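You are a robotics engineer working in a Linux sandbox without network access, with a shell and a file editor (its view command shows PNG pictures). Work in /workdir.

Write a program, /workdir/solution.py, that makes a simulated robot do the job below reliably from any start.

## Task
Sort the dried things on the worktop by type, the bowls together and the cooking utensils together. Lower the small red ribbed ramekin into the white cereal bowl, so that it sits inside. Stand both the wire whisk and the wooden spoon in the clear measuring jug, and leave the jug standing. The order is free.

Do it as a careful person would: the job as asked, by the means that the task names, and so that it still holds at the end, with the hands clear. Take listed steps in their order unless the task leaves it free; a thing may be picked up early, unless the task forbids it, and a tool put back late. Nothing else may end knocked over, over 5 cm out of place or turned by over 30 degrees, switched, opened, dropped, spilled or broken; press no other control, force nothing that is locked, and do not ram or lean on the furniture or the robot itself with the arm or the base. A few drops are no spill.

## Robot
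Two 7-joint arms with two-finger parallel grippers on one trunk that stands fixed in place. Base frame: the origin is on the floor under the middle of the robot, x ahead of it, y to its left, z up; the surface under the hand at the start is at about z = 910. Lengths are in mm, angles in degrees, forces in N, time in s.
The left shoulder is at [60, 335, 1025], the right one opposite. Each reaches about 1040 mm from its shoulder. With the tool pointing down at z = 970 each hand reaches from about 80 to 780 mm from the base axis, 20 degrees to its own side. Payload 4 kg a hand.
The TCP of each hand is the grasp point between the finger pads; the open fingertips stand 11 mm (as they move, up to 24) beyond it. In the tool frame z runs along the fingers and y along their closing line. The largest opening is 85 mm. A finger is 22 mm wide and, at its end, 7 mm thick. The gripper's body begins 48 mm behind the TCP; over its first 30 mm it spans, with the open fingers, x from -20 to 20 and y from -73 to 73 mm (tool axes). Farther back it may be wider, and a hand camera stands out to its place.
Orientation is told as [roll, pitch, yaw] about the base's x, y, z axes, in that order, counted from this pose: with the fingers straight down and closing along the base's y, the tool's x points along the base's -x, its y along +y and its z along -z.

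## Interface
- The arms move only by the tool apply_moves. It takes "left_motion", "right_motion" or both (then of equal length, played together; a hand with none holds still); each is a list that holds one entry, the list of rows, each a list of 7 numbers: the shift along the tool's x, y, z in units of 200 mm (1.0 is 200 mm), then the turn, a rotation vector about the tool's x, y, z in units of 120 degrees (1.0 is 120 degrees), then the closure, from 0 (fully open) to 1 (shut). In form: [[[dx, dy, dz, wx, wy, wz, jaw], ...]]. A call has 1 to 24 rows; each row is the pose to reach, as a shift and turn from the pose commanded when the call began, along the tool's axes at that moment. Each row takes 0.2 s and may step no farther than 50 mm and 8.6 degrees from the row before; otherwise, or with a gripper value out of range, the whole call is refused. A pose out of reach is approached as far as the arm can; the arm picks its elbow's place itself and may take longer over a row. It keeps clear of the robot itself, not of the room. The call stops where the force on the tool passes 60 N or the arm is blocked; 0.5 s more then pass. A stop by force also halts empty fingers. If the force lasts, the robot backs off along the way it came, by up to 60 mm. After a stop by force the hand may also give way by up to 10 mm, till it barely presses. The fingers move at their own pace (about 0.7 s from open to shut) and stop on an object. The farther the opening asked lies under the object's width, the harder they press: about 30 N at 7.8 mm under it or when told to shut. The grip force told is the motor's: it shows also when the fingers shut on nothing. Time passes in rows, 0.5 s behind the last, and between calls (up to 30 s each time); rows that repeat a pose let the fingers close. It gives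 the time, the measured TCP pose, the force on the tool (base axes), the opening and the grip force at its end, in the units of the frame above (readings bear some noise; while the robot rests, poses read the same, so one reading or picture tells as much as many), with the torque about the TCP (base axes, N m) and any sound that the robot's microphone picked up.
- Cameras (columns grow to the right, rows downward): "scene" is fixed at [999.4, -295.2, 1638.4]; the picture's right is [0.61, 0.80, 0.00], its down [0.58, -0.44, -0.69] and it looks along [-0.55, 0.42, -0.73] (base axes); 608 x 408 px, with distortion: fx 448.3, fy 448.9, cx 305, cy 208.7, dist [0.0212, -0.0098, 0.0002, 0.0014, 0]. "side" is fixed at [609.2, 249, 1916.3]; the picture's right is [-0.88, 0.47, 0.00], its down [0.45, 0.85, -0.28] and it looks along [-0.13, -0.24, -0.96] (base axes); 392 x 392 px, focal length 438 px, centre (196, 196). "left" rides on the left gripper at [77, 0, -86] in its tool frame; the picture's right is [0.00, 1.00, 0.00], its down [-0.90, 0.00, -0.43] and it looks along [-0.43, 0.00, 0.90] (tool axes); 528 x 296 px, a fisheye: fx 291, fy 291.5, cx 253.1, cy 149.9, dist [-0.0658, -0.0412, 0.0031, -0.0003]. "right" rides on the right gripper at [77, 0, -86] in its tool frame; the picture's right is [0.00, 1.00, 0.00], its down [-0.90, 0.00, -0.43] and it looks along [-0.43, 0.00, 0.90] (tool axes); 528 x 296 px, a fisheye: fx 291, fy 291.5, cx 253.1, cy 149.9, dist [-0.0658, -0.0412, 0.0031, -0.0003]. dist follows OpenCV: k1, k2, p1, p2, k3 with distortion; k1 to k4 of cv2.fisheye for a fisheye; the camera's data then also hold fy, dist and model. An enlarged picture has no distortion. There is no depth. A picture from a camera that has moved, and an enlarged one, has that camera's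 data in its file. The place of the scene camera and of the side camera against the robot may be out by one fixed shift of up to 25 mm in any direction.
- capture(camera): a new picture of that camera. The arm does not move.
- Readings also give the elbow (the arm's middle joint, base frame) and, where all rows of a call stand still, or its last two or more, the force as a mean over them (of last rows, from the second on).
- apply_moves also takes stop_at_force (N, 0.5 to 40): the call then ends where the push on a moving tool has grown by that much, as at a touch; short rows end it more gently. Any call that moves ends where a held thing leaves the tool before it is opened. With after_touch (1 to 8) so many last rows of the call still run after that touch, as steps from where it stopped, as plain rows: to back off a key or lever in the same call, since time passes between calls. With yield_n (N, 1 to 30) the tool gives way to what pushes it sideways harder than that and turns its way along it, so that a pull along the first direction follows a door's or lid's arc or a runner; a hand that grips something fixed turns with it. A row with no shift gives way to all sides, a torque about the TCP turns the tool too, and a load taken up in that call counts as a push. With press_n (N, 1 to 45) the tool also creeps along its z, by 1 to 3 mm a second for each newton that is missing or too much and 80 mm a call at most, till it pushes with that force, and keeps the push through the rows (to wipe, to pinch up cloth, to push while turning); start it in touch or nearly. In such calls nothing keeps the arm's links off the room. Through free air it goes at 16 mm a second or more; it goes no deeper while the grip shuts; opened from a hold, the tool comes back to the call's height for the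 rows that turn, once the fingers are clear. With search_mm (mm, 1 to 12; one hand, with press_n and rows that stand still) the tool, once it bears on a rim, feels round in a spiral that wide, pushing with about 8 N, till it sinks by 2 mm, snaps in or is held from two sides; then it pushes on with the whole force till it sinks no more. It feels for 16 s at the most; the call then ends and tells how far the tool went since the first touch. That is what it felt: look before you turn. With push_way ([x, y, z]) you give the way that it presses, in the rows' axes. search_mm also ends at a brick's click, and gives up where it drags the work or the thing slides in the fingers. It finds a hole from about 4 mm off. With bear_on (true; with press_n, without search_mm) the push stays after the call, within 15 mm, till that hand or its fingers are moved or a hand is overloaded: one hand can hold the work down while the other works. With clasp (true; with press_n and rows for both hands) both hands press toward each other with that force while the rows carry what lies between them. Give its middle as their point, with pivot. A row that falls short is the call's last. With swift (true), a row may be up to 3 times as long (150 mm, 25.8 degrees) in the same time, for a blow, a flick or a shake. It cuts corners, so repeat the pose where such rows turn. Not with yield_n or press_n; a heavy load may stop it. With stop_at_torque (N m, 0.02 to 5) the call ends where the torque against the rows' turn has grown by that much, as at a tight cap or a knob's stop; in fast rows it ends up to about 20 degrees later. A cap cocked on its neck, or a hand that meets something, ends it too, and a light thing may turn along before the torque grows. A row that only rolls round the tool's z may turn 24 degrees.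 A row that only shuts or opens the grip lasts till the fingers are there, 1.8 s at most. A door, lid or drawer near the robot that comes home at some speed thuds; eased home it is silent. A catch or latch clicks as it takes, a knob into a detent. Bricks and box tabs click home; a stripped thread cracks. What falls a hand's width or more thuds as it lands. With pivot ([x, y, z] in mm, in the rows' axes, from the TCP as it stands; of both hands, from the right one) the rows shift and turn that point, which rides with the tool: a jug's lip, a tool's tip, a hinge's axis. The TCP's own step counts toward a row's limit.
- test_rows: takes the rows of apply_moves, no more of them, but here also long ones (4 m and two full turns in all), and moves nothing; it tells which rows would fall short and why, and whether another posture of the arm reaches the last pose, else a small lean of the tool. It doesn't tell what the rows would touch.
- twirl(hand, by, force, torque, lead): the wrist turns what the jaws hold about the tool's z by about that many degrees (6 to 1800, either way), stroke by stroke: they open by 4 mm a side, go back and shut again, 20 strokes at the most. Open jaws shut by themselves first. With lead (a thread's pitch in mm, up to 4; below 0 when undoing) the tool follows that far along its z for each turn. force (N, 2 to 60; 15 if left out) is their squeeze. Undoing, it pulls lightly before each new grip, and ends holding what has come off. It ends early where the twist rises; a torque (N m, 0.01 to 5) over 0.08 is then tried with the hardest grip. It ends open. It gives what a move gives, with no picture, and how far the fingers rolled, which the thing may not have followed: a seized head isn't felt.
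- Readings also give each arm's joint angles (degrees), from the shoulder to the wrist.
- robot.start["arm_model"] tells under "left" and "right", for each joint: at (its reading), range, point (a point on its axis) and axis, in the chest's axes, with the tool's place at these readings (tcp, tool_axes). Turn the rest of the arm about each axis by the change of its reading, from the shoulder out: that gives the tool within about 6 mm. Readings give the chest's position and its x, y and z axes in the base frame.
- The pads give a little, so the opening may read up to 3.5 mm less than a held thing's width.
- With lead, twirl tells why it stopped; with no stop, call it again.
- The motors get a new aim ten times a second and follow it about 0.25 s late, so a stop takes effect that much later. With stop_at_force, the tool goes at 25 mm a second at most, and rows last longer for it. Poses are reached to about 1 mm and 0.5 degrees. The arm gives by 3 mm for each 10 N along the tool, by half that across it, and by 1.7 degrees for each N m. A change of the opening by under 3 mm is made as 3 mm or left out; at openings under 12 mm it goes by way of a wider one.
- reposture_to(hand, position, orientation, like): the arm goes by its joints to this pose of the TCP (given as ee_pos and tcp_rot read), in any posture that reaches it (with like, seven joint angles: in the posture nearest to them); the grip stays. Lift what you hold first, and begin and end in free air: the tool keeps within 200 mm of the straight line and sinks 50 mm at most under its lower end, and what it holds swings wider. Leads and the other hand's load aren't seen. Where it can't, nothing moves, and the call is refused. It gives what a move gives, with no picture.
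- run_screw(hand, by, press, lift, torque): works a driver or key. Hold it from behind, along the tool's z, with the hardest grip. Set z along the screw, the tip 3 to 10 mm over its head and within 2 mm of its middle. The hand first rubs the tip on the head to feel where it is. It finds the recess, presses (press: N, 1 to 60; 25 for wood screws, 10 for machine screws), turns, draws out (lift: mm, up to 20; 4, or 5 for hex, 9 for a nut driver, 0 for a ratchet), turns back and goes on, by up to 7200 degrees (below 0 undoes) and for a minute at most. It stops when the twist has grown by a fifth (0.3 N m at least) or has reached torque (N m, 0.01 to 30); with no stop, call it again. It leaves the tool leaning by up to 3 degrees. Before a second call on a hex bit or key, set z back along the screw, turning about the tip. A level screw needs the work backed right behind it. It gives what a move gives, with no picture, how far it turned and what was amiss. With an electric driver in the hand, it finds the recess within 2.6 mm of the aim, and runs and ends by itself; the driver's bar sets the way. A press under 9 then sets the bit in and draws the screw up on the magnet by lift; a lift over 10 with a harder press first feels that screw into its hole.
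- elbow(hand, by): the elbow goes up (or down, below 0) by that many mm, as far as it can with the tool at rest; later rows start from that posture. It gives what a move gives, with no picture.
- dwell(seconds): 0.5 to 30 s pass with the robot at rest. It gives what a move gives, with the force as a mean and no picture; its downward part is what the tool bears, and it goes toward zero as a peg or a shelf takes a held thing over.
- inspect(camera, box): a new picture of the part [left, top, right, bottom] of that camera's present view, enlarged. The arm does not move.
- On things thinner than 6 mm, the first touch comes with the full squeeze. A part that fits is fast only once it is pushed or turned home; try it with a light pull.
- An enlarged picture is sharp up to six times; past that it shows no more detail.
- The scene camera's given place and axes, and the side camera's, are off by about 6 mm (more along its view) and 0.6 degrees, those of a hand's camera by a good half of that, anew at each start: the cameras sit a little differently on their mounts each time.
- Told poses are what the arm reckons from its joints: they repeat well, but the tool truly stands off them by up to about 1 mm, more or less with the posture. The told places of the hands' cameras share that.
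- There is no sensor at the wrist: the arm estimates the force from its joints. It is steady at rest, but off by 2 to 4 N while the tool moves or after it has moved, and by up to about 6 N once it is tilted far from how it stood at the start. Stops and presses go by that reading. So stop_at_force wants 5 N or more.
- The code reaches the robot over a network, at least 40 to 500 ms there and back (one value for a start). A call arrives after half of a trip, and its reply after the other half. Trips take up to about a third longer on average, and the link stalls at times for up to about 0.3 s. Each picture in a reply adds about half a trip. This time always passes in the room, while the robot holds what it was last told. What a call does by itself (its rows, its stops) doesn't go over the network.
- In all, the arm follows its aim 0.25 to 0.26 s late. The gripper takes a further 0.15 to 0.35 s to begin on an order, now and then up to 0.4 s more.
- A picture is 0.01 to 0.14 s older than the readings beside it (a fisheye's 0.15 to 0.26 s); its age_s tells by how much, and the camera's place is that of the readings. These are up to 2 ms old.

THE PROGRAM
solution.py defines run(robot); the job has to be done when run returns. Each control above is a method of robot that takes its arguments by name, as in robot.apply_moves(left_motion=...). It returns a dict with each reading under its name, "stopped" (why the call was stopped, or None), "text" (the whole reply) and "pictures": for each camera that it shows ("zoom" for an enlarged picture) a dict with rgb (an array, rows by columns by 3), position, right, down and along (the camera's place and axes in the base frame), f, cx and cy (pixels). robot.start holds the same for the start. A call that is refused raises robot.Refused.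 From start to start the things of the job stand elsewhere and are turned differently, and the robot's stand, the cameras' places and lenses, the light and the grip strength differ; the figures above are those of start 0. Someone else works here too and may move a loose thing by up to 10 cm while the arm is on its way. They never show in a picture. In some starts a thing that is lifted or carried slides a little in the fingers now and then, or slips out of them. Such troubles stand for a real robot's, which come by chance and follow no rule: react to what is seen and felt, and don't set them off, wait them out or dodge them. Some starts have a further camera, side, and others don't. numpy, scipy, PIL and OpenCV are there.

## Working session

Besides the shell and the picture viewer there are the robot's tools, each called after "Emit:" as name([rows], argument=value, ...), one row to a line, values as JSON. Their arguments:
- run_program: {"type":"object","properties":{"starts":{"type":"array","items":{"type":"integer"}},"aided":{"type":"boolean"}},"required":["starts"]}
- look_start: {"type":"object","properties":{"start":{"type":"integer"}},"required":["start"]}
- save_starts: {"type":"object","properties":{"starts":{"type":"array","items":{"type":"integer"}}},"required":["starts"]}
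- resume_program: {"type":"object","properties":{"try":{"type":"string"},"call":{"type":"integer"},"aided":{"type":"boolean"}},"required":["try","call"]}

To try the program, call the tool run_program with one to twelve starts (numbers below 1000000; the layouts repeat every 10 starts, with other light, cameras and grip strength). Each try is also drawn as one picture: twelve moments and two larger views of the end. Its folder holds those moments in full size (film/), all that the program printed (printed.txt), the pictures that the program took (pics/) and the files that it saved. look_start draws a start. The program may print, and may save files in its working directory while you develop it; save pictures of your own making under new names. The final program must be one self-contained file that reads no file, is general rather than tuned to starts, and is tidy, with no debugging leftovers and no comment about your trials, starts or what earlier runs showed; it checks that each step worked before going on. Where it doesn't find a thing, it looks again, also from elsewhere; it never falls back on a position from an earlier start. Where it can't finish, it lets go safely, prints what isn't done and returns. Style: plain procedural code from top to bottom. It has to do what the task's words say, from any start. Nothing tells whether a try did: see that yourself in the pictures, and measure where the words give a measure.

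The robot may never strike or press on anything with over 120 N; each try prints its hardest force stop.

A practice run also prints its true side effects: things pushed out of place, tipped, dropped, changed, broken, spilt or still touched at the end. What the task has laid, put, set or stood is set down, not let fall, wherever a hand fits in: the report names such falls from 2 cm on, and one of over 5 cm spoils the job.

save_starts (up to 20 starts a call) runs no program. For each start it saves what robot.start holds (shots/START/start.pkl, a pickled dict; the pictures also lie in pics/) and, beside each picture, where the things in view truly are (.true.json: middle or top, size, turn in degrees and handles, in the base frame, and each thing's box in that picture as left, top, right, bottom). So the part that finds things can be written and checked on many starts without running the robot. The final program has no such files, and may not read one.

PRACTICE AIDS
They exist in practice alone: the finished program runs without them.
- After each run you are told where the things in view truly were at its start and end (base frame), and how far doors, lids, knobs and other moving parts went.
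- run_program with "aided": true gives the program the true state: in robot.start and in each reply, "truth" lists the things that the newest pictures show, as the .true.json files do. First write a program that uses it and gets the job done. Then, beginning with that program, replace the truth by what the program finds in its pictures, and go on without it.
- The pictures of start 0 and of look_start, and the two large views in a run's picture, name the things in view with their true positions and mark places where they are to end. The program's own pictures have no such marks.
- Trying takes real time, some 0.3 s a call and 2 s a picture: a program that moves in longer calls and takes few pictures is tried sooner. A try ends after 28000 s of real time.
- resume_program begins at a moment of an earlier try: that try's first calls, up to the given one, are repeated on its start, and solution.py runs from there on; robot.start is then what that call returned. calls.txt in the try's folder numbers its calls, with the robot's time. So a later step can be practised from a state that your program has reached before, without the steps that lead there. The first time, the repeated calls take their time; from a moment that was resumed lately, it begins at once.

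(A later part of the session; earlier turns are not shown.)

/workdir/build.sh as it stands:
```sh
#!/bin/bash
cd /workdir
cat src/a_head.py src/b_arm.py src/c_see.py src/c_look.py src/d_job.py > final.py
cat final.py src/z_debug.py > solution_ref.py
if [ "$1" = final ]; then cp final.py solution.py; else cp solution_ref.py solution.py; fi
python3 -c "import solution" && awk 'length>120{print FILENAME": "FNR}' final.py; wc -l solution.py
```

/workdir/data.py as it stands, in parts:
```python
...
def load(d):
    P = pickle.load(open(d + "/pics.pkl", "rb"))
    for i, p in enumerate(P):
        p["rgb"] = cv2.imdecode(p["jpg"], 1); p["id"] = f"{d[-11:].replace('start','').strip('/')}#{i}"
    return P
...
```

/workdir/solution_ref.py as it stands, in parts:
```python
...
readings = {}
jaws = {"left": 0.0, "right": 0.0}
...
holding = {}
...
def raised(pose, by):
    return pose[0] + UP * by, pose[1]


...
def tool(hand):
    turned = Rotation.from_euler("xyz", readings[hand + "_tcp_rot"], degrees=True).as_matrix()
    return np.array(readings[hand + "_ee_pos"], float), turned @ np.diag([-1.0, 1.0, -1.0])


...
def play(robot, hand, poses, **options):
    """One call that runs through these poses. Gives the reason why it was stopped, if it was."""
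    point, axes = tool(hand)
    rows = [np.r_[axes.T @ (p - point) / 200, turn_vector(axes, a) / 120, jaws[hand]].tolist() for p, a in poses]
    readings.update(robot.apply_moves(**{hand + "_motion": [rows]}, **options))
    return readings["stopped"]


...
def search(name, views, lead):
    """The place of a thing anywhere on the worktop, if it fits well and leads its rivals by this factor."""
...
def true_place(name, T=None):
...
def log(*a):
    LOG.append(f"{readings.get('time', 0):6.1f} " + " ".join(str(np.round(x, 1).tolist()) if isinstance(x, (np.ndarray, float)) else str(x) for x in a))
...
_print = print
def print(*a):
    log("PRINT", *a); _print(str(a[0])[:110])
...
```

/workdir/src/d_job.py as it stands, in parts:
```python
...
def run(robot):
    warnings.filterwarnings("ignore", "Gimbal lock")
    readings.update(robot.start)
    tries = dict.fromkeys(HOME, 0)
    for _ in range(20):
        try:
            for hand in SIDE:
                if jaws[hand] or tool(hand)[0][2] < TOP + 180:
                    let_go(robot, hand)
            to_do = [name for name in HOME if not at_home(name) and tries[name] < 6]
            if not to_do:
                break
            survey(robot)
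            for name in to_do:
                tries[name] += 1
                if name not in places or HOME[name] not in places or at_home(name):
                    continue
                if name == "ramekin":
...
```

View /workdir/runs/010_start42/film.png

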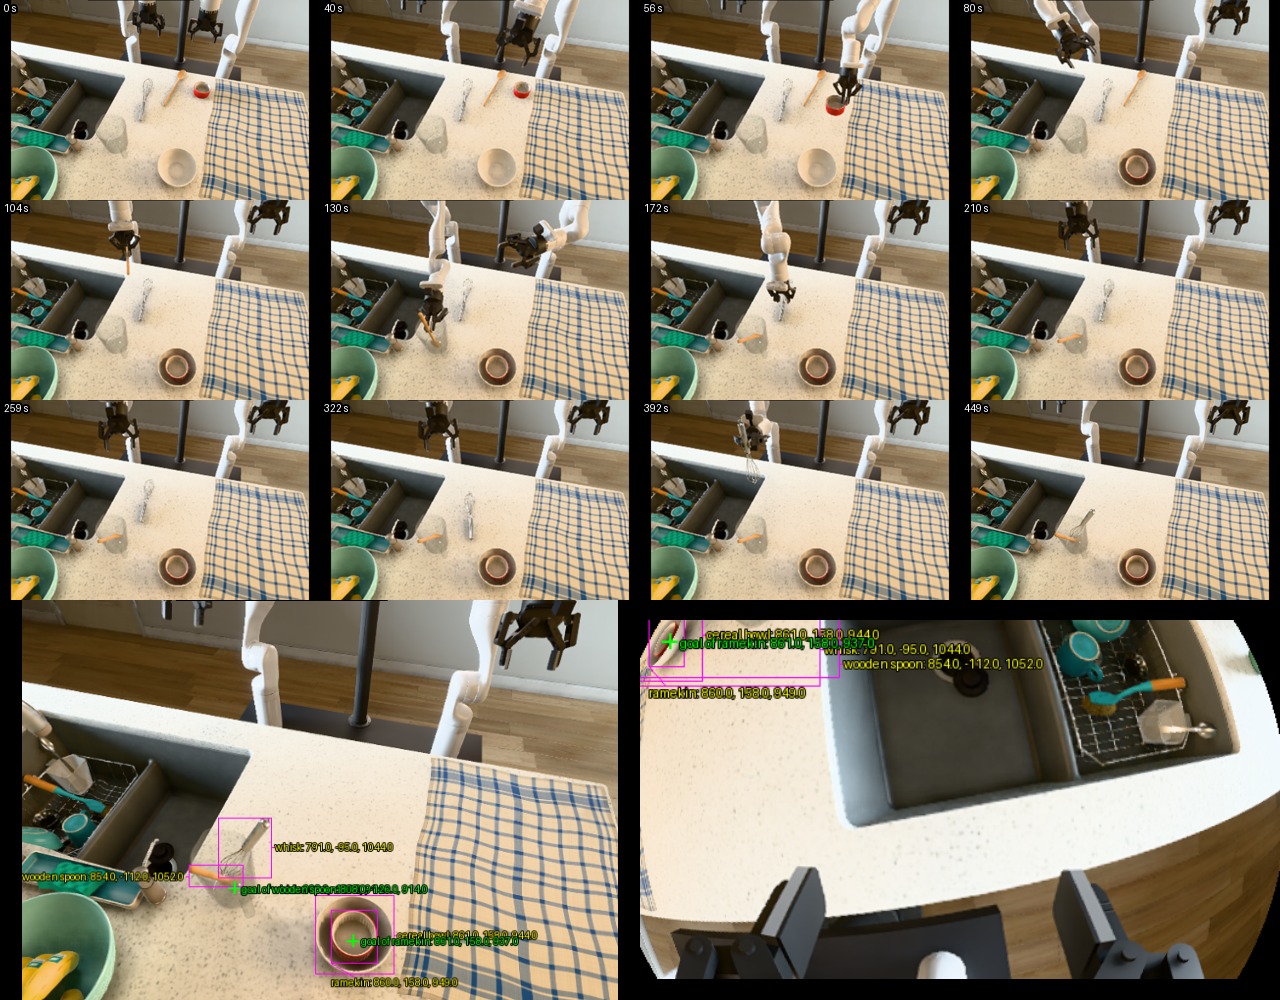

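```bash
cd /workdir && sed -n 45,62p runs/010_start42/calls.txt | cut -c1-150; grep -n "176.1\|174.2" runs/010_start42/calls.txt | cut -c1-150; python3 - <<'E'
import pickle,numpy as np,glob
import solution_ref as S
# where the true whisk was relative to the hand at the moment of shutting, for every whisk grip
import re
for d in sorted(glob.glob('runs/0[01][0789]_*')):
    try: P=pickle.load(open(d+'/pics.pkl','rb'))
    except Exception as e: continue
    L=open(d+'/log.txt').read().split('\n')
    last=None
    for i,l in enumerate(L):
        m=re.search(r'FIT (\d+) look_again whisk',l)
        if m: last=int(m.group(1))
        m=re.search(r'apply (\w+) t=\S+ (\[.*?\]) (\[.*?\]) op (\S+) (\S+)',l)
        if m and last is not None and 17<float(m.group(4))<23 and float(m.group(5))>10 and eval(m.group(2))[2]<945:
            p=np.array(eval(m.group(2))); S.holding.clear()
            f,a=S.true_place('whisk',P[last]['truth'])
            s=(p-f)@a; side=np.cross(a,p-f)[2]
            out='SLIP' if 'left the tool' in L[i+1] or 'left the tool' in L[i+2] else ''
            print(d[5:],f"s={s:.0f} side={side:.1f} z={p[2]:.1f} op={m.group(4)} F={m.group(5)} tilt={P[last]['truth']['whisk']['tilt']} yaw={P[last]['truth']['whisk']['yaw']}",out)
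            last=None
E
```

```text
45 123.1 s inspect
46 123.3 s inspect
47 125.6 s apply_moves
48 130.1 s apply_moves
49 131.3 s apply_moves
50 132.7 s apply_moves
51 135.4 s apply_moves
52 136.8 s apply_moves
53 144.8 s reposture_to
54 147.5 s reposture_to
55 147.6 s inspect
56 154.3 s reposture_to
57 154.4 s inspect
58 162.6 s reposture_to
59 163.6 s apply_moves
60 163.7 s inspect
61 165.7 s inspect
62 168.8 s apply_moves
65:65 174.2 s apply_moves
66:66 176.1 s apply_moves
007_start13 s=196 side=3.5 z=935.5 op=19.6 F=40.5 tilt=36 yaw=-36.0 
007_start17 s=199 side=-0.2 z=935.6 op=20.0 F=24.8 tilt=0 yaw=0.0 
008_start23 s=200 side=-0.7 z=935.5 op=20.0 F=32.7 tilt=0 yaw=-13.0 
008_start24 s=197 side=6.1 z=935.8 op=20.4 F=23.9 tilt=62 yaw=-40.0 
008_start25 s=202 side=5.7 z=936.2 op=20.2 F=39.6 tilt=0 yaw=0.0 
008_start26 s=200 side=1.1 z=936.1 op=20.0 F=25.3 tilt=0 yaw=0.0 
008_start27 s=201 side=2.3 z=936.6 op=20.0 F=39.7 tilt=0 yaw=0.0 
008_start28 s=198 side=1.0 z=936.1 op=19.9 F=32.0 tilt=0 yaw=-18.0 
008_start29 s=202 side=-1.1 z=935.5 op=20.0 F=40.4 tilt=0 yaw=176.0 
008_start30 s=204 side=1.9 z=935.2 op=20.4 F=29.7 tilt=0 yaw=-164.0 
008_start31 s=203 side=-1.5 z=936.6 op=20.0 F=26.1 tilt=0 yaw=0.0 
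008_start32 s=204 side=2.2 z=935.3 op=19.9 F=24.5 tilt=0 yaw=-172.0 SLIP
008_start32 s=203 side=1.1 z=935.8 op=19.9 F=24.7 tilt=0 yaw=-170.0 
008_start32 s=204 side=2.9 z=935.5 op=19.9 F=24.9 tilt=0 yaw=-168.0 SLIP
008_start32 s=202 side=1.5 z=935.2 op=19.9 F=25.2 tilt=0 yaw=-169.0 
008_start33 s=200 side=4.4 z=935.4 op=20.1 F=37.0 tilt=0 yaw=-35.0 
008_start34 s=198 side=-3.0 z=935.2 op=20.4 F=30.1 tilt=0 yaw=-2.0 
009_start25 s=200 side=4.9 z=935.6 op=20.2 F=40.1 tilt=0 yaw=-2.0 
009_start28 s=198 side=2.3 z=935.2 op=19.9 F=31.7 tilt=0 yaw=-18.0 
009_start32 s=202 side=2.1 z=935.2 op=19.9 F=25.1 tilt=0 yaw=-172.0 
009_start33 s=202 side=5.6 z=935.8 op=20.1 F=36.8 tilt=0 yaw=-13.0 
009_start34 s=198 side=-3.0 z=936.2 op=20.1 F=29.6 tilt=0 yaw=-2.0 
009_start35 s=201 side=-0.7 z=935.8 op=20.0 F=34.4 tilt=0 yaw=0.0 
009_start36 s=200 side=-1.6 z=935.5 op=20.0 F=28.8 tilt=0 yaw=0.0 SLIP
009_start37 s=201 side=1.6 z=935.7 op=20.2 F=28.7 tilt=0 yaw=0.0 
009_start38 s=201 side=-0.3 z=935.3 op=20.0 F=36.6 tilt=0 yaw=-18.0 
009_start39 s=202 side=-1.4 z=935.2 op=20.4 F=22.0 tilt=0 yaw=177.0 
009_start40 s=202 side=-1.8 z=936.4 op=20.0 F=25.7 tilt=0 yaw=172.0 
009_start41 s=201 side=2.8 z=935.4 op=20.0 F=28.5 tilt=0 yaw=0.0 
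010_start36 s=201 side=-1.9 z=935.8 op=20.0 F=28.7 tilt=0 yaw=0.0 SLIP
010_start36 s=201 side=-0.3 z=935.5 op=19.6 F=29.1 tilt=108 yaw=7.0 
010_start42 s=195 side=1.9 z=936.3 op=20.0 F=36.3 tilt=0 yaw=-172.0 SLIP
010_start42 s=198 side=0.9 z=935.9 op=20.0 F=35.8 tilt=0 yaw=-174.0 SLIP
010_start42 s=193 side=1.7 z=937.3 op=20.0 F=36.1 tilt=0 yaw=-172.0 SLIP
010_start42 s=196 side=3.6 z=938.4 op=19.6 F=35.6 tilt=108 yaw=-164.0 SLIP
010_start42 s=195 side=4.0 z=937.4 op=19.6 F=35.6 tilt=108 yaw=-162.0 
010_start43 s=199 side=2.6 z=935.6 op=20.0 F=23.6 tilt=0 yaw=-13.0 
010_start44 s=205 side=-1.3 z=935.5 op=20.0 F=43.9 tilt=0 yaw=-2.0 
010_start45 s=199 side=-0.3 z=935.2 op=20.0 F=38.5 tilt=0 yaw=0.0 
010_start46 s=199 side=3.5 z=936.0 op=20.0 F=29.0 tilt=0 yaw=0.0 
010_start47 s=203 side=0.3 z=935.6 op=19.8 F=38.8 tilt=0 yaw=0.0 
010_start48 s=199 side=1.6 z=935.6 op=20.1 F=43.4 tilt=0 yaw=-18.0 
010_start49 s=198 side=-0.0 z=935.9 op=20.0 F=28.9 tilt=0 yaw=177.0 
010_start50 s=200 side=-0.3 z=935.6 op=20.0 F=26.8 tilt=0 yaw=172.0 
010_start51 s=200 side=-1.0 z=935.6 op=20.1 F=27.0 tilt=0 yaw=0.0 
010_start52 s=193 side=2.4 z=935.4 op=20.1 F=39.2 tilt=0 yaw=-172.0 SLIP
010_start52 s=192 side=3.7 z=935.3 op=20.1 F=39.9 tilt=0 yaw=-170.0 
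```

```bash
cd /workdir && cat > tmp/probe.py <<'E'

def run(robot):
    readings.update(robot.start)
    jaws["right"] = 1.0
    holding["right"] = [tool("right")]
    for k in range(8):
        st = play(robot, "right", [raised(tool("right"), 18)])
        r = robot.inspect(camera="side" if "side" in robot.start["pictures"] and 0 else "scene", box=[200, 60, 400, 260])
        r2 = robot.capture(camera="right")
        T = {t["name"]: t for t in r["truth"] + r2["truth"] if "centre" in t}
        w = T.get("whisk")
        p, A = tool("right")
        _print(k, st and st[:60], p.round(), readings["right_opening"], readings["right_grip_force"], np.round(readings["right_force"], 1),
               w and ((A.T @ (np.array(w["centre"]) - p)).round(), (A.T @ (np.array(w["handles"][0]) - p)).round(), w["tilt"]))
E
cat solution_ref.py tmp/probe.py > solution.py
```

```text
(no output)
```

Emit:
resume_program(try="010_start42", call=66, aided=true)

```text
start 42: the program ran to its end; ended at 184 s after 24 calls; force stops 0; side effects: none; picture: runs/011_start42/film.png
truly, at the start (base frame, mm): ramekin middle [400.0, 201.0, 933.0], turned -91.0 degrees; cereal bowl middle [861.0, 158.0, 944.0], turned 168.0 degrees; whisk middle [537.0, -82.0, 937.0], turned -172.0 degrees; measuring jug top [807.0, -126.0, 914.0], turned 49.0 degrees; wooden spoon middle [399.0, 51.0, 918.0], turned 170.0 degrees
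truly, at the end (base frame, mm): ramekin middle [860.0, 158.0, 949.0], turned -129.0 degrees; cereal bowl middle [861.0, 158.0, 944.0], turned 168.0 degrees; whisk middle [538.0, -77.0, 937.0], turned -174.0 degrees; measuring jug top [807.0, -126.0, 914.0], turned 49.0 degrees; wooden spoon middle [842.0, -109.0, 1040.0], turned -165.0 degrees; measuring jug middle [816.0, -115.0, 982.0], turned 49.0 degrees; soap pump middle [866.0, -284.0, 1000.0], slid to -0.0 (shut 0.0, open 13.0)
truly, parts that move: soap pump slides from 0 (shut) to 13 (open) mm: -0 at the start, -0 to -0 on the way, -0 at the end; top left unit drawer slides from 0 (shut) to 555 (open) mm: 0 at the start, 0 to 0 on the way, 0 at the end; spray bottle trigger turns from 0 (shut) to 20 (open) degrees: -0 at the start, -0 to -0 on the way, -0 at the end; crockery cupboard door turns from 0 (shut) to 108 (open) degrees: 0 at the start, 0 to 0 on the way, 0 at the end; tap spout turns from 0 (shut) to 60 (open) degrees: 0 at the start, 0 to 0 on the way, 0 at the end
0 None [588. -71. 954.] 20.0 0.0 [ 0.3 -0.1 -0.5] (array([-50.,  -1.,  17.]), array([30., -1., 30.]), 4)
1 stopped in row 1 (right hand): the held thing left the tool; [588. -71. 971.] 0.0 28.8 [0.9 0.5 1.2] (array([-50.,   0.,  34.]), array([30., -0., 47.]), 0)
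2 None [588. -71. 989.] 0.0 28.6 [ 0.3  0.2 -0.5] (array([-50.,  -0.,  52.]), array([30., -1., 65.]), 0)
3 None [ 588.  -71. 1007.] 0.0 28.6 [0.3 0.8 0.3] (array([-50.,  -0.,  70.]), array([30., -1., 83.]), 0)
4 None [ 588.  -71. 1025.] 0.0 28.1 [-0.4  0.7 -0.3] (array([-51.,   0.,  88.]), array([ 30.,  -1., 101.]), 0)
5 None [ 588.  -71. 1043.] 0.0 28.9 [-1.   0.3  0.1] (array([-51.,  -0., 106.]), array([ 30.,  -1., 119.]), 0)
6 None [ 588.  -71. 1061.] 0.0 28.4 [-1.5 -0.1 -2.3] (array([-51.,  -0., 124.]), array([ 30.,  -1., 137.]), 0)
7 None [ 588.  -70. 1079.] 0.0 28.7 [-0.9 -0.2 -0.9] (array([-51.,  -0., 142.]), array([ 30.,  -1., 155.]), 0)
```

```bash
cd /workdir && ./build.sh && sed -n '48,200p' runs/010_start44/log.txt | cut -c1-190; python3 - <<'E'
import pickle,numpy as np
P=pickle.load(open('runs/010_start44/pics.pkl','rb'))
for i,p in enumerate(P):
    if 'measuring jug top' in p['now']: print(i,p['tag'][-25:],p['name'],p['truth']['measuring jug top']['top'],p['truth']['measuring jug top'].get('yaw'), np.round(p['places'].get('jug',[[0]])[0]))
E
```

```text
989 solution.py
 106.2 apply left t=110.2 [695.7, 152.0, 979.7] [14, 37, -1, 70, -1, 52, 5] op 6.8 44.7 stopped in row 10 (left hand): the force on the tool changed by as much as  
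 110.2 apply left t=111.6 [696.7, 152.8, 979.9] [14, 37, -2, 70, -1, 52, 5] op 17.2 0.1  
 111.6 apply left t=113.2 [695.5, 153.2, 1072.3] [14, 34, -1, 58, -1, 68, 5] op 17.2 0.1  
 113.2 apply left t=114.8 [695.8, 152.6, 1073.4] [14, 34, -1, 57, -1, 68, 5] op 84.8 0.0  
 114.8 FIT 14 look_again ramekin 1 0.76/0.16 [682.0, 112.0, 925.0] [0.0, 0.0, 1.0] err [-5.0, -1.0, -1.0] 0.0
 114.8 repos left t=118.3 [339.5, 390.3, 1269.8] [-9, -20, 2, 86, 0, 87, 1] op 84.8 0.0  
 118.3 repos right t=124.0 [391.2, 67.5, 1135.4] [50, 30, -1, 50, 1, 100, 120] op 85.2 0.1  
 124.0 apply right t=125.2 [390.6, 67.2, 1055.7] [49, 29, -2, 66, 1, 85, 119] op 85.2 0.1  
 125.2 FIT 15 look_again spoon 1 0.64/0.38 [567.0, 41.0, 917.0] [-0.99, 0.16, 0.0] err [1.0, 3.0, 1.0] 0.3
 125.2 apply right t=127.8 [388.5, 69.4, 990.3] [48, 31, -3, 75, 2, 74, 119] op 45.2 0.1  
 127.8 FIT 16 look_again spoon 1 0.57/0.39 [566.0, 40.0, 917.0] [-0.99, 0.16, 0.0] err [0.0, 2.0, 1.0] 0.3
 127.8 apply right t=129.9 [388.6, 69.6, 990.8] [48, 30, -3, 76, 2, 74, 119] op 45.2 0.1  
 129.9 apply right t=132.7 [387.9, 68.0, 935.1] [48, 34, -4, 81, 2, 65, 119] op 45.2 0.1  
 132.7 apply right t=134.6 [388.0, 68.1, 935.3] [48, 33, -4, 81, 2, 65, 119] op 11.6 43.7  
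 134.6 apply right t=137.6 [388.3, 67.9, 1135.8] [48, 30, -4, 50, 2, 100, 119] op 11.6 43.7  
 137.6 repos right t=144.4 [503.9, -151.7, 1190.0] [23, 25, 3, 48, -1, 108, 2] op 11.6 44.0  
 144.4 repos right t=152.2 [606.3, -172.4, 1279.9] [13, -1, -3, 123, 2, -32, -1] op 11.6 43.8  
 152.2 repos left t=159.8 [575.9, 121.2, 1275.5] [-51, 11, -55, 115, 68, -49, -58] op 84.8 0.1  
 159.8 FIT 17 look_again jug 1 0.63/0.30 [802.0, -105.0, 910.0] [0.0, 0.0, 1.0] err [-2.0, 5.0, 0.0] 0.0
 159.8 FIT 18 look_again jug 1 0.63/0.33 [802.0, -106.0, 910.0] [0.0, 0.0, 1.0] err [-2.0, 4.0, 0.0] 0.0
 159.8 FIT 19 watch upright spoon 1 0.66/0.29 [632.0, -166.0, 1095.0] [-0.03, -0.01, 1.0] err [6.0, 1.0, -5.0] 1.1
 159.8 apply right t=163.6 [800.1, -114.3, 1280.4] [16, 24, 1, 88, 2, -21, -2] op 11.6 43.7  
 163.6 FIT 20 look_again jug 1 0.62/0.30 [802.0, -106.0, 910.0] [0.0, 0.0, 1.0] err [-2.0, 4.0, 0.0] 0.0
 163.6 FIT 21 watch upright spoon 1 0.71/0.56 [815.0, -111.0, 1103.0] [-0.01, -0.0, 1.0] err [1.0, 2.0, -3.0] 1.9
 163.6 apply right t=166.7 [831.9, -105.6, 1180.8] [16, 32, 1, 88, 2, -23, -2] op 11.6 43.7  
 166.7 apply right t=171.6 [830.7, -105.8, 1088.6] [16, 40, 1, 94, 1, -36, -1] op 11.6 43.8 stopped in row 11 (right hand): the force on the tool changed by as much as 
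 171.6 apply right t=172.8 [842.3, -101.7, 1091.0] [16, 39, 1, 89, 2, -27, -2] op 11.6 43.9  
 172.8 apply right t=174.2 [842.2, -101.8, 1091.5] [16, 39, 1, 89, 2, -27, -2] op 48.0 0.0  
 174.2 apply right t=177.0 [738.4, -133.9, 1213.4] [15, 18, -1, 101, 2, -17, -2] op 48.0 0.1  
 177.0 apply right t=178.4 [738.3, -133.9, 1212.7] [15, 18, 0, 101, 2, -17, -2] op 85.2 0.1  
 178.4 repos left t=186.2 [340.5, 389.7, 1269.8] [-10, -20, 2, 86, 0, 87, 1] op 84.8 0.0  
 186.2 repos right t=188.9 [462.4, -212.6, 1269.7] [14, -25, -3, 138, -7, -22, 1] op 85.2 0.1  
 188.9 repos right t=196.6 [564.8, -368.7, 1271.0] [-86, 28, -64, 101, -72, 61, 101] op 85.2 0.1  
 196.6 FIT 23 check_jug jug 2 0.61/0.28 [812.0, -112.0, 910.0] [0.0, 0.0, 1.0] err [3.0, -3.0, 0.0] 0.0
 196.6 FIT 23 check_jug upright spoon 2 0.70/0.39 [769.0, -121.0, 915.0] [0.58, 0.04, 0.82] err [5.0, -1.0, -1.0] 1.7
 196.6 repos right t=204.4 [331.2, -136.5, 1135.3] [28, 3, -7, 87, 0, 90, 143] op 85.2 0.1  
 204.4 apply right t=205.6 [331.8, -135.8, 1055.4] [28, 4, -8, 100, 1, 76, 142] op 85.2 0.1  
 205.6 FIT 24 look_again whisk 1 0.63/0.33 [534.0, -138.0, 940.0] [-1.0, 0.03, -0.07] err [1.0, 3.0, -0.0] 0.5
 205.6 apply right t=209.1 [334.1, -133.3, 990.6] [28, 8, -9, 109, 1, 63, 141] op 45.2 0.1  
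 209.1 FIT 25 look_again whisk 1 0.53/0.47 [528.0, -140.0, 940.0] [-1.0, 0.03, -0.07] err [-5.0, 2.0, -0.0] 0.0
 209.1 apply right t=211.9 [329.0, -132.3, 991.0] [28, 7, -9, 109, 1, 63, 141] op 45.2 0.1  
 211.9 apply right t=214.7 [328.3, -133.8, 935.1] [28, 12, -9, 116, 2, 53, 139] op 45.2 0.0  
 214.7 apply right t=216.6 [328.7, -133.3, 935.5] [28, 12, -9, 116, 2, 53, 139] op 20.0 43.9  
 216.6 apply right t=219.6 [328.2, -133.8, 1135.3] [27, 3, -10, 87, 1, 90, 141] op 20.0 43.3  
 219.6 repos right t=227.4 [503.5, -150.8, 1189.8] [22, 25, 0, 48, 0, 107, 1] op 20.0 44.2  
 227.4 repos right t=235.5 [619.3, -168.3, 1299.2] [12, 1, -4, 121, 2, -37, -2] op 20.0 43.8  
 235.5 repos left t=245.1 [581.9, 123.8, 1275.7] [-49, 12, -52, 114, 69, -49, -59] op 84.8 0.0  
 245.1 FIT 26 look_again jug 1 0.61/0.31 [806.0, -105.0, 910.0] [0.0, 0.0, 1.0] err [-3.0, 4.0, 0.0] 0.0
 245.1 FIT 27 watch upright whisk 1 0.44/0.39 [642.0, -162.0, 1090.0] [-0.08, -0.02, 1.0] err [6.0, -2.0, -4.0] 2.6
 245.1 apply right t=248.8 [796.9, -116.5, 1305.6] [16, 23, 0, 87, 2, -20, -2] op 20.0 43.7  
 248.8 FIT 28 look_again jug 1 0.61/0.31 [806.0, -105.0, 910.0] [0.0, 0.0, 1.0] err [-3.0, 4.0, 0.0] 0.0
 248.8 FIT 29 watch upright whisk 1 0.52/0.28 [802.0, -116.0, 1105.0] [0.01, 0.0, 1.0] err [2.0, -2.0, 7.0] 1.3
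 248.8 apply right t=252.1 [792.5, -117.0, 1204.3] [16, 29, 1, 99, 1, -39, -1] op 20.0 43.7  
 252.1 apply right t=254.2 [792.6, -116.4, 1178.1] [16, 32, 0, 100, 1, -43, -1] op 20.0 44.0 stopped in row 4 (right hand): the force on the tool changed by as much as  
 254.2 apply right t=255.7 [796.0, -116.8, 1242.1] [15, 26, 0, 95, 2, -32, -3] op 20.0 43.9  
 255.7 apply right t=257.0 [796.8, -114.9, 1295.2] [16, 23, 0, 89, 2, -22, -2] op 20.0 44.4  
 257.0 FIT 30 look_again jug 1 0.60/0.30 [813.0, -105.0, 910.0] [0.0, 0.0, 1.0] err [-2.0, 5.0, 0.0] 0.0
 257.0 FIT 31 watch upright whisk 1 0.52/0.31 [798.0, -115.0, 1093.0] [0.01, 0.0, 1.0] err [-5.0, -3.0, 10.0] 0.4
 257.0 apply right t=260.1 [798.6, -128.0, 1206.5] [14, 30, 0, 98, 3, -40, -2] op 20.0 44.2  
 260.1 apply right t=264.3 [799.0, -127.1, 1130.1] [14, 37, 0, 103, 2, -52, -2] op 20.0 44.3 stopped in row 9 (right hand): the force on the tool changed by as much as  
 264.3 apply right t=266.9 [778.7, -60.6, 1117.3] [28, 39, 8, 103, -6, -54, 22] op 20.0 43.5  
 266.9 apply right t=268.3 [778.6, -60.6, 1117.5] [28, 39, 8, 103, -6, -55, 22] op 47.6 0.0  
 268.3 apply right t=271.1 [674.1, -92.0, 1224.1] [31, 17, 8, 117, -9, -46, 28] op 47.6 0.1  
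 271.1 apply right t=272.5 [674.0, -91.2, 1224.8] [31, 17, 8, 117, -9, -46, 28] op 85.2 0.2  
 272.5 repos left t=280.1 [339.9, 389.7, 1270.2] [-11, -20, 1, 86, 0, 87, 1] op 84.8 0.1  
 280.1 repos right t=282.7 [468.7, -211.1, 1270.2] [14, -24, -3, 138, -8, -22, 1] op 85.2 0.1  
 282.7 repos right t=289.6 [570.3, -366.2, 1270.9] [-85, 28, -64, 101, -73, 60, 102] op 85.2 0.0  
 289.6 FIT 33 check_jug jug 2 0.66/0.34 [829.0, -111.0, 910.0] [0.0, 0.0, 1.0] err [2.0, -2.0, 0.0] 0.0
 289.6 FIT 33 check_jug upright spoon 2 0.65/0.48 [825.0, -122.0, 915.0] [0.41, 0.09, 0.91] err [6.0, -4.0, -0.0] 1.5
 289.6 FIT 33 check_jug upright whisk 2 0.53/0.44 [819.0, -151.0, 915.0] [-0.14, 0.45, 0.88] err [20.0, -6.0, 0.0] 4.0
 289.6 repos right t=300.6 [340.0, -389.9, 1270.2] [-11, -20, 1, 86, 0, 87, 1] op 85.2 0.2  
 300.6 real 561.9 cpu 51.3
0 survey None [804.0, -110.0, 914.0] 178.0 [0]
1 survey None [804.0, -110.0, 914.0] 178.0 [0]
2 survey None [804.0, -110.0, 914.0] 178.0 [0]
3 survey None [804.0, -110.0, 914.0] 178.0 [0]
4 amekin>pick_up>look_again ramekin [804.0, -110.0, 914.0] 178.0 [ 806. -114.  910.]
5 amekin>pick_up>look_again ramekin [804.0, -110.0, 914.0] 178.0 [ 806. -114.  910.]
6 survey ramekin [804.0, -110.0, 914.0] 178.0 [ 806. -114.  910.]
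7 survey ramekin [804.0, -110.0, 914.0] 178.0 [ 806. -114.  910.]
8 survey ramekin [804.0, -110.0, 914.0] 178.0 [ 806. -114.  910.]
9 survey ramekin [804.0, -110.0, 914.0] 178.0 [ 806. -114.  910.]
10 amekin>pick_up>look_again ramekin [804.0, -110.0, 914.0] 178.0 [ 806. -114.  910.]
11 amekin>pick_up>look_again ramekin [804.0, -110.0, 914.0] 178.0 [ 806. -114.  910.]
12 _ramekin>watch>look_again bowl [804.0, -110.0, 914.0] 178.0 [ 806. -114.  910.]
13 nest_ramekin>watch ramekin [804.0, -110.0, 914.0] 178.0 [ 806. -114.  910.]
14 nest_ramekin>look_again ramekin [804.0, -110.0, 914.0] 178.0 [ 806. -114.  910.]
15 tensil>pick_up>look_again spoon [804.0, -110.0, 914.0] 178.0 [ 806. -114.  910.]
16 tensil>pick_up>look_again spoon [804.0, -110.0, 914.0] 178.0 [ 806. -114.  910.]
17 _utensil>watch>look_again jug [804.0, -110.0, 914.0] 178.0 [ 806. -114.  910.]
18 _utensil>watch>look_again jug [804.0, -110.0, 914.0] 178.0 [ 802. -105.  910.]
19 stand_utensil>watch spoon [804.0, -110.0, 914.0] 178.0 [ 802. -106.  910.]
20 _utensil>watch>look_again jug [804.0, -110.0, 914.0] 178.0 [ 806. -114.  910.]
21 stand_utensil>watch spoon [804.0, -110.0, 914.0] 178.0 [ 802. -106.  910.]
22 stand_utensil>check_jug spoon [809.0, -109.0, 914.0] 178.0 [ 806. -114.  910.]
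23 stand_utensil>check_jug spoon [809.0, -109.0, 914.0] 178.0 [ 806. -114.  910.]
24 tensil>pick_up>look_again whisk [809.0, -109.0, 914.0] 178.0 [ 812. -112.  910.]
25 tensil>pick_up>look_again whisk [809.0, -109.0, 914.0] 178.0 [ 812. -112.  910.]
26 _utensil>watch>look_again jug [809.0, -109.0, 914.0] 178.0 [ 812. -112.  910.]
27 stand_utensil>watch whisk [809.0, -109.0, 914.0] 178.0 [ 806. -105.  910.]
28 _utensil>watch>look_again jug [809.0, -109.0, 914.0] 178.0 [ 812. -112.  910.]
29 stand_utensil>watch whisk [809.0, -109.0, 914.0] 178.0 [ 806. -105.  910.]
30 _utensil>watch>look_again jug [815.0, -110.0, 914.0] 180.0 [ 812. -112.  910.]
31 stand_utensil>watch whisk [815.0, -110.0, 914.0] 180.0 [ 813. -105.  910.]
32 stand_utensil>check_jug whisk [827.0, -109.0, 914.0] -177.0 [ 812. -112.  910.]
33 stand_utensil>check_jug whisk [827.0, -109.0, 914.0] -177.0 [ 812. -112.  910.]
```

```bash
cd /workdir && python3 - <<'E'
p='src/d_job.py'; s=open(p).read()
s=s.replace("for _ in range(20):","for _ in range(30):").replace("tries[name] < 6","tries[name] < 9")
open(p,'w').write(s)
E
./build.sh final && python3 -m pyflakes solution.py 2>&1 | head; python3 - <<'E'
import ast,re
src=open('/workdir/solution.py').read()
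t=ast.parse(src)
names=[]
for n in t.body:
    if isinstance(n,ast.FunctionDef): names.append(n.name)
    elif isinstance(n,ast.Assign):
        for x in n.targets:
            names+= [e.id for e in ast.walk(x) if isinstance(e,ast.Name)]
for n in names:
    c=len(re.findall(r'\b'+n+r'\b',src))
    if c<2: print('unused',n)
print(re.findall(r'truth|open\(|pickle',src))
E
tail -40 solution.py
```

```text
899 solution.py
python3.13: No module named pyflakes
unused run
[]
    move(robot, hand, [(point, axes), (point - forward * 50 + UP * 110, axes)], 20.0)
    set_opening(robot, hand, 85.0)
    check_jug(robot)
    if not at_home(name):
        raise RuntimeError(f"the {name} is not seen in the jug")


def run(robot):
    warnings.filterwarnings("ignore", "Gimbal lock")
    readings.update(robot.start)
    tries = dict.fromkeys(HOME, 0)
    for _ in range(30):
        try:
            for hand in SIDE:
                if jaws[hand] or tool(hand)[0][2] < TOP + 180:
                    let_go(robot, hand)
            to_do = [name for name in HOME if not at_home(name) and tries[name] < 9]
            if not to_do:
                break
            survey(robot)
            for name in to_do:
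                tries[name] += 1
                if name not in places or HOME[name] not in places or at_home(name):
                    continue
                if name == "ramekin":
                    nest_ramekin(robot)
                else:
                    stand_utensil(robot, name)
        except (RuntimeError, robot.Refused) as trouble:
            print(f"Starting afresh: {trouble}")
    for hand in in_turn():
        try:
            if hand in holding:
                let_go(robot, hand)
            park(robot, hand)
        except (RuntimeError, robot.Refused) as trouble:
            print(f"The {hand} hand is not parked: {trouble}")
    for name in HOME:
        if not at_home(name):
            print(f"Not done: the {name} is not seen in the {HOME[name]}.")
```

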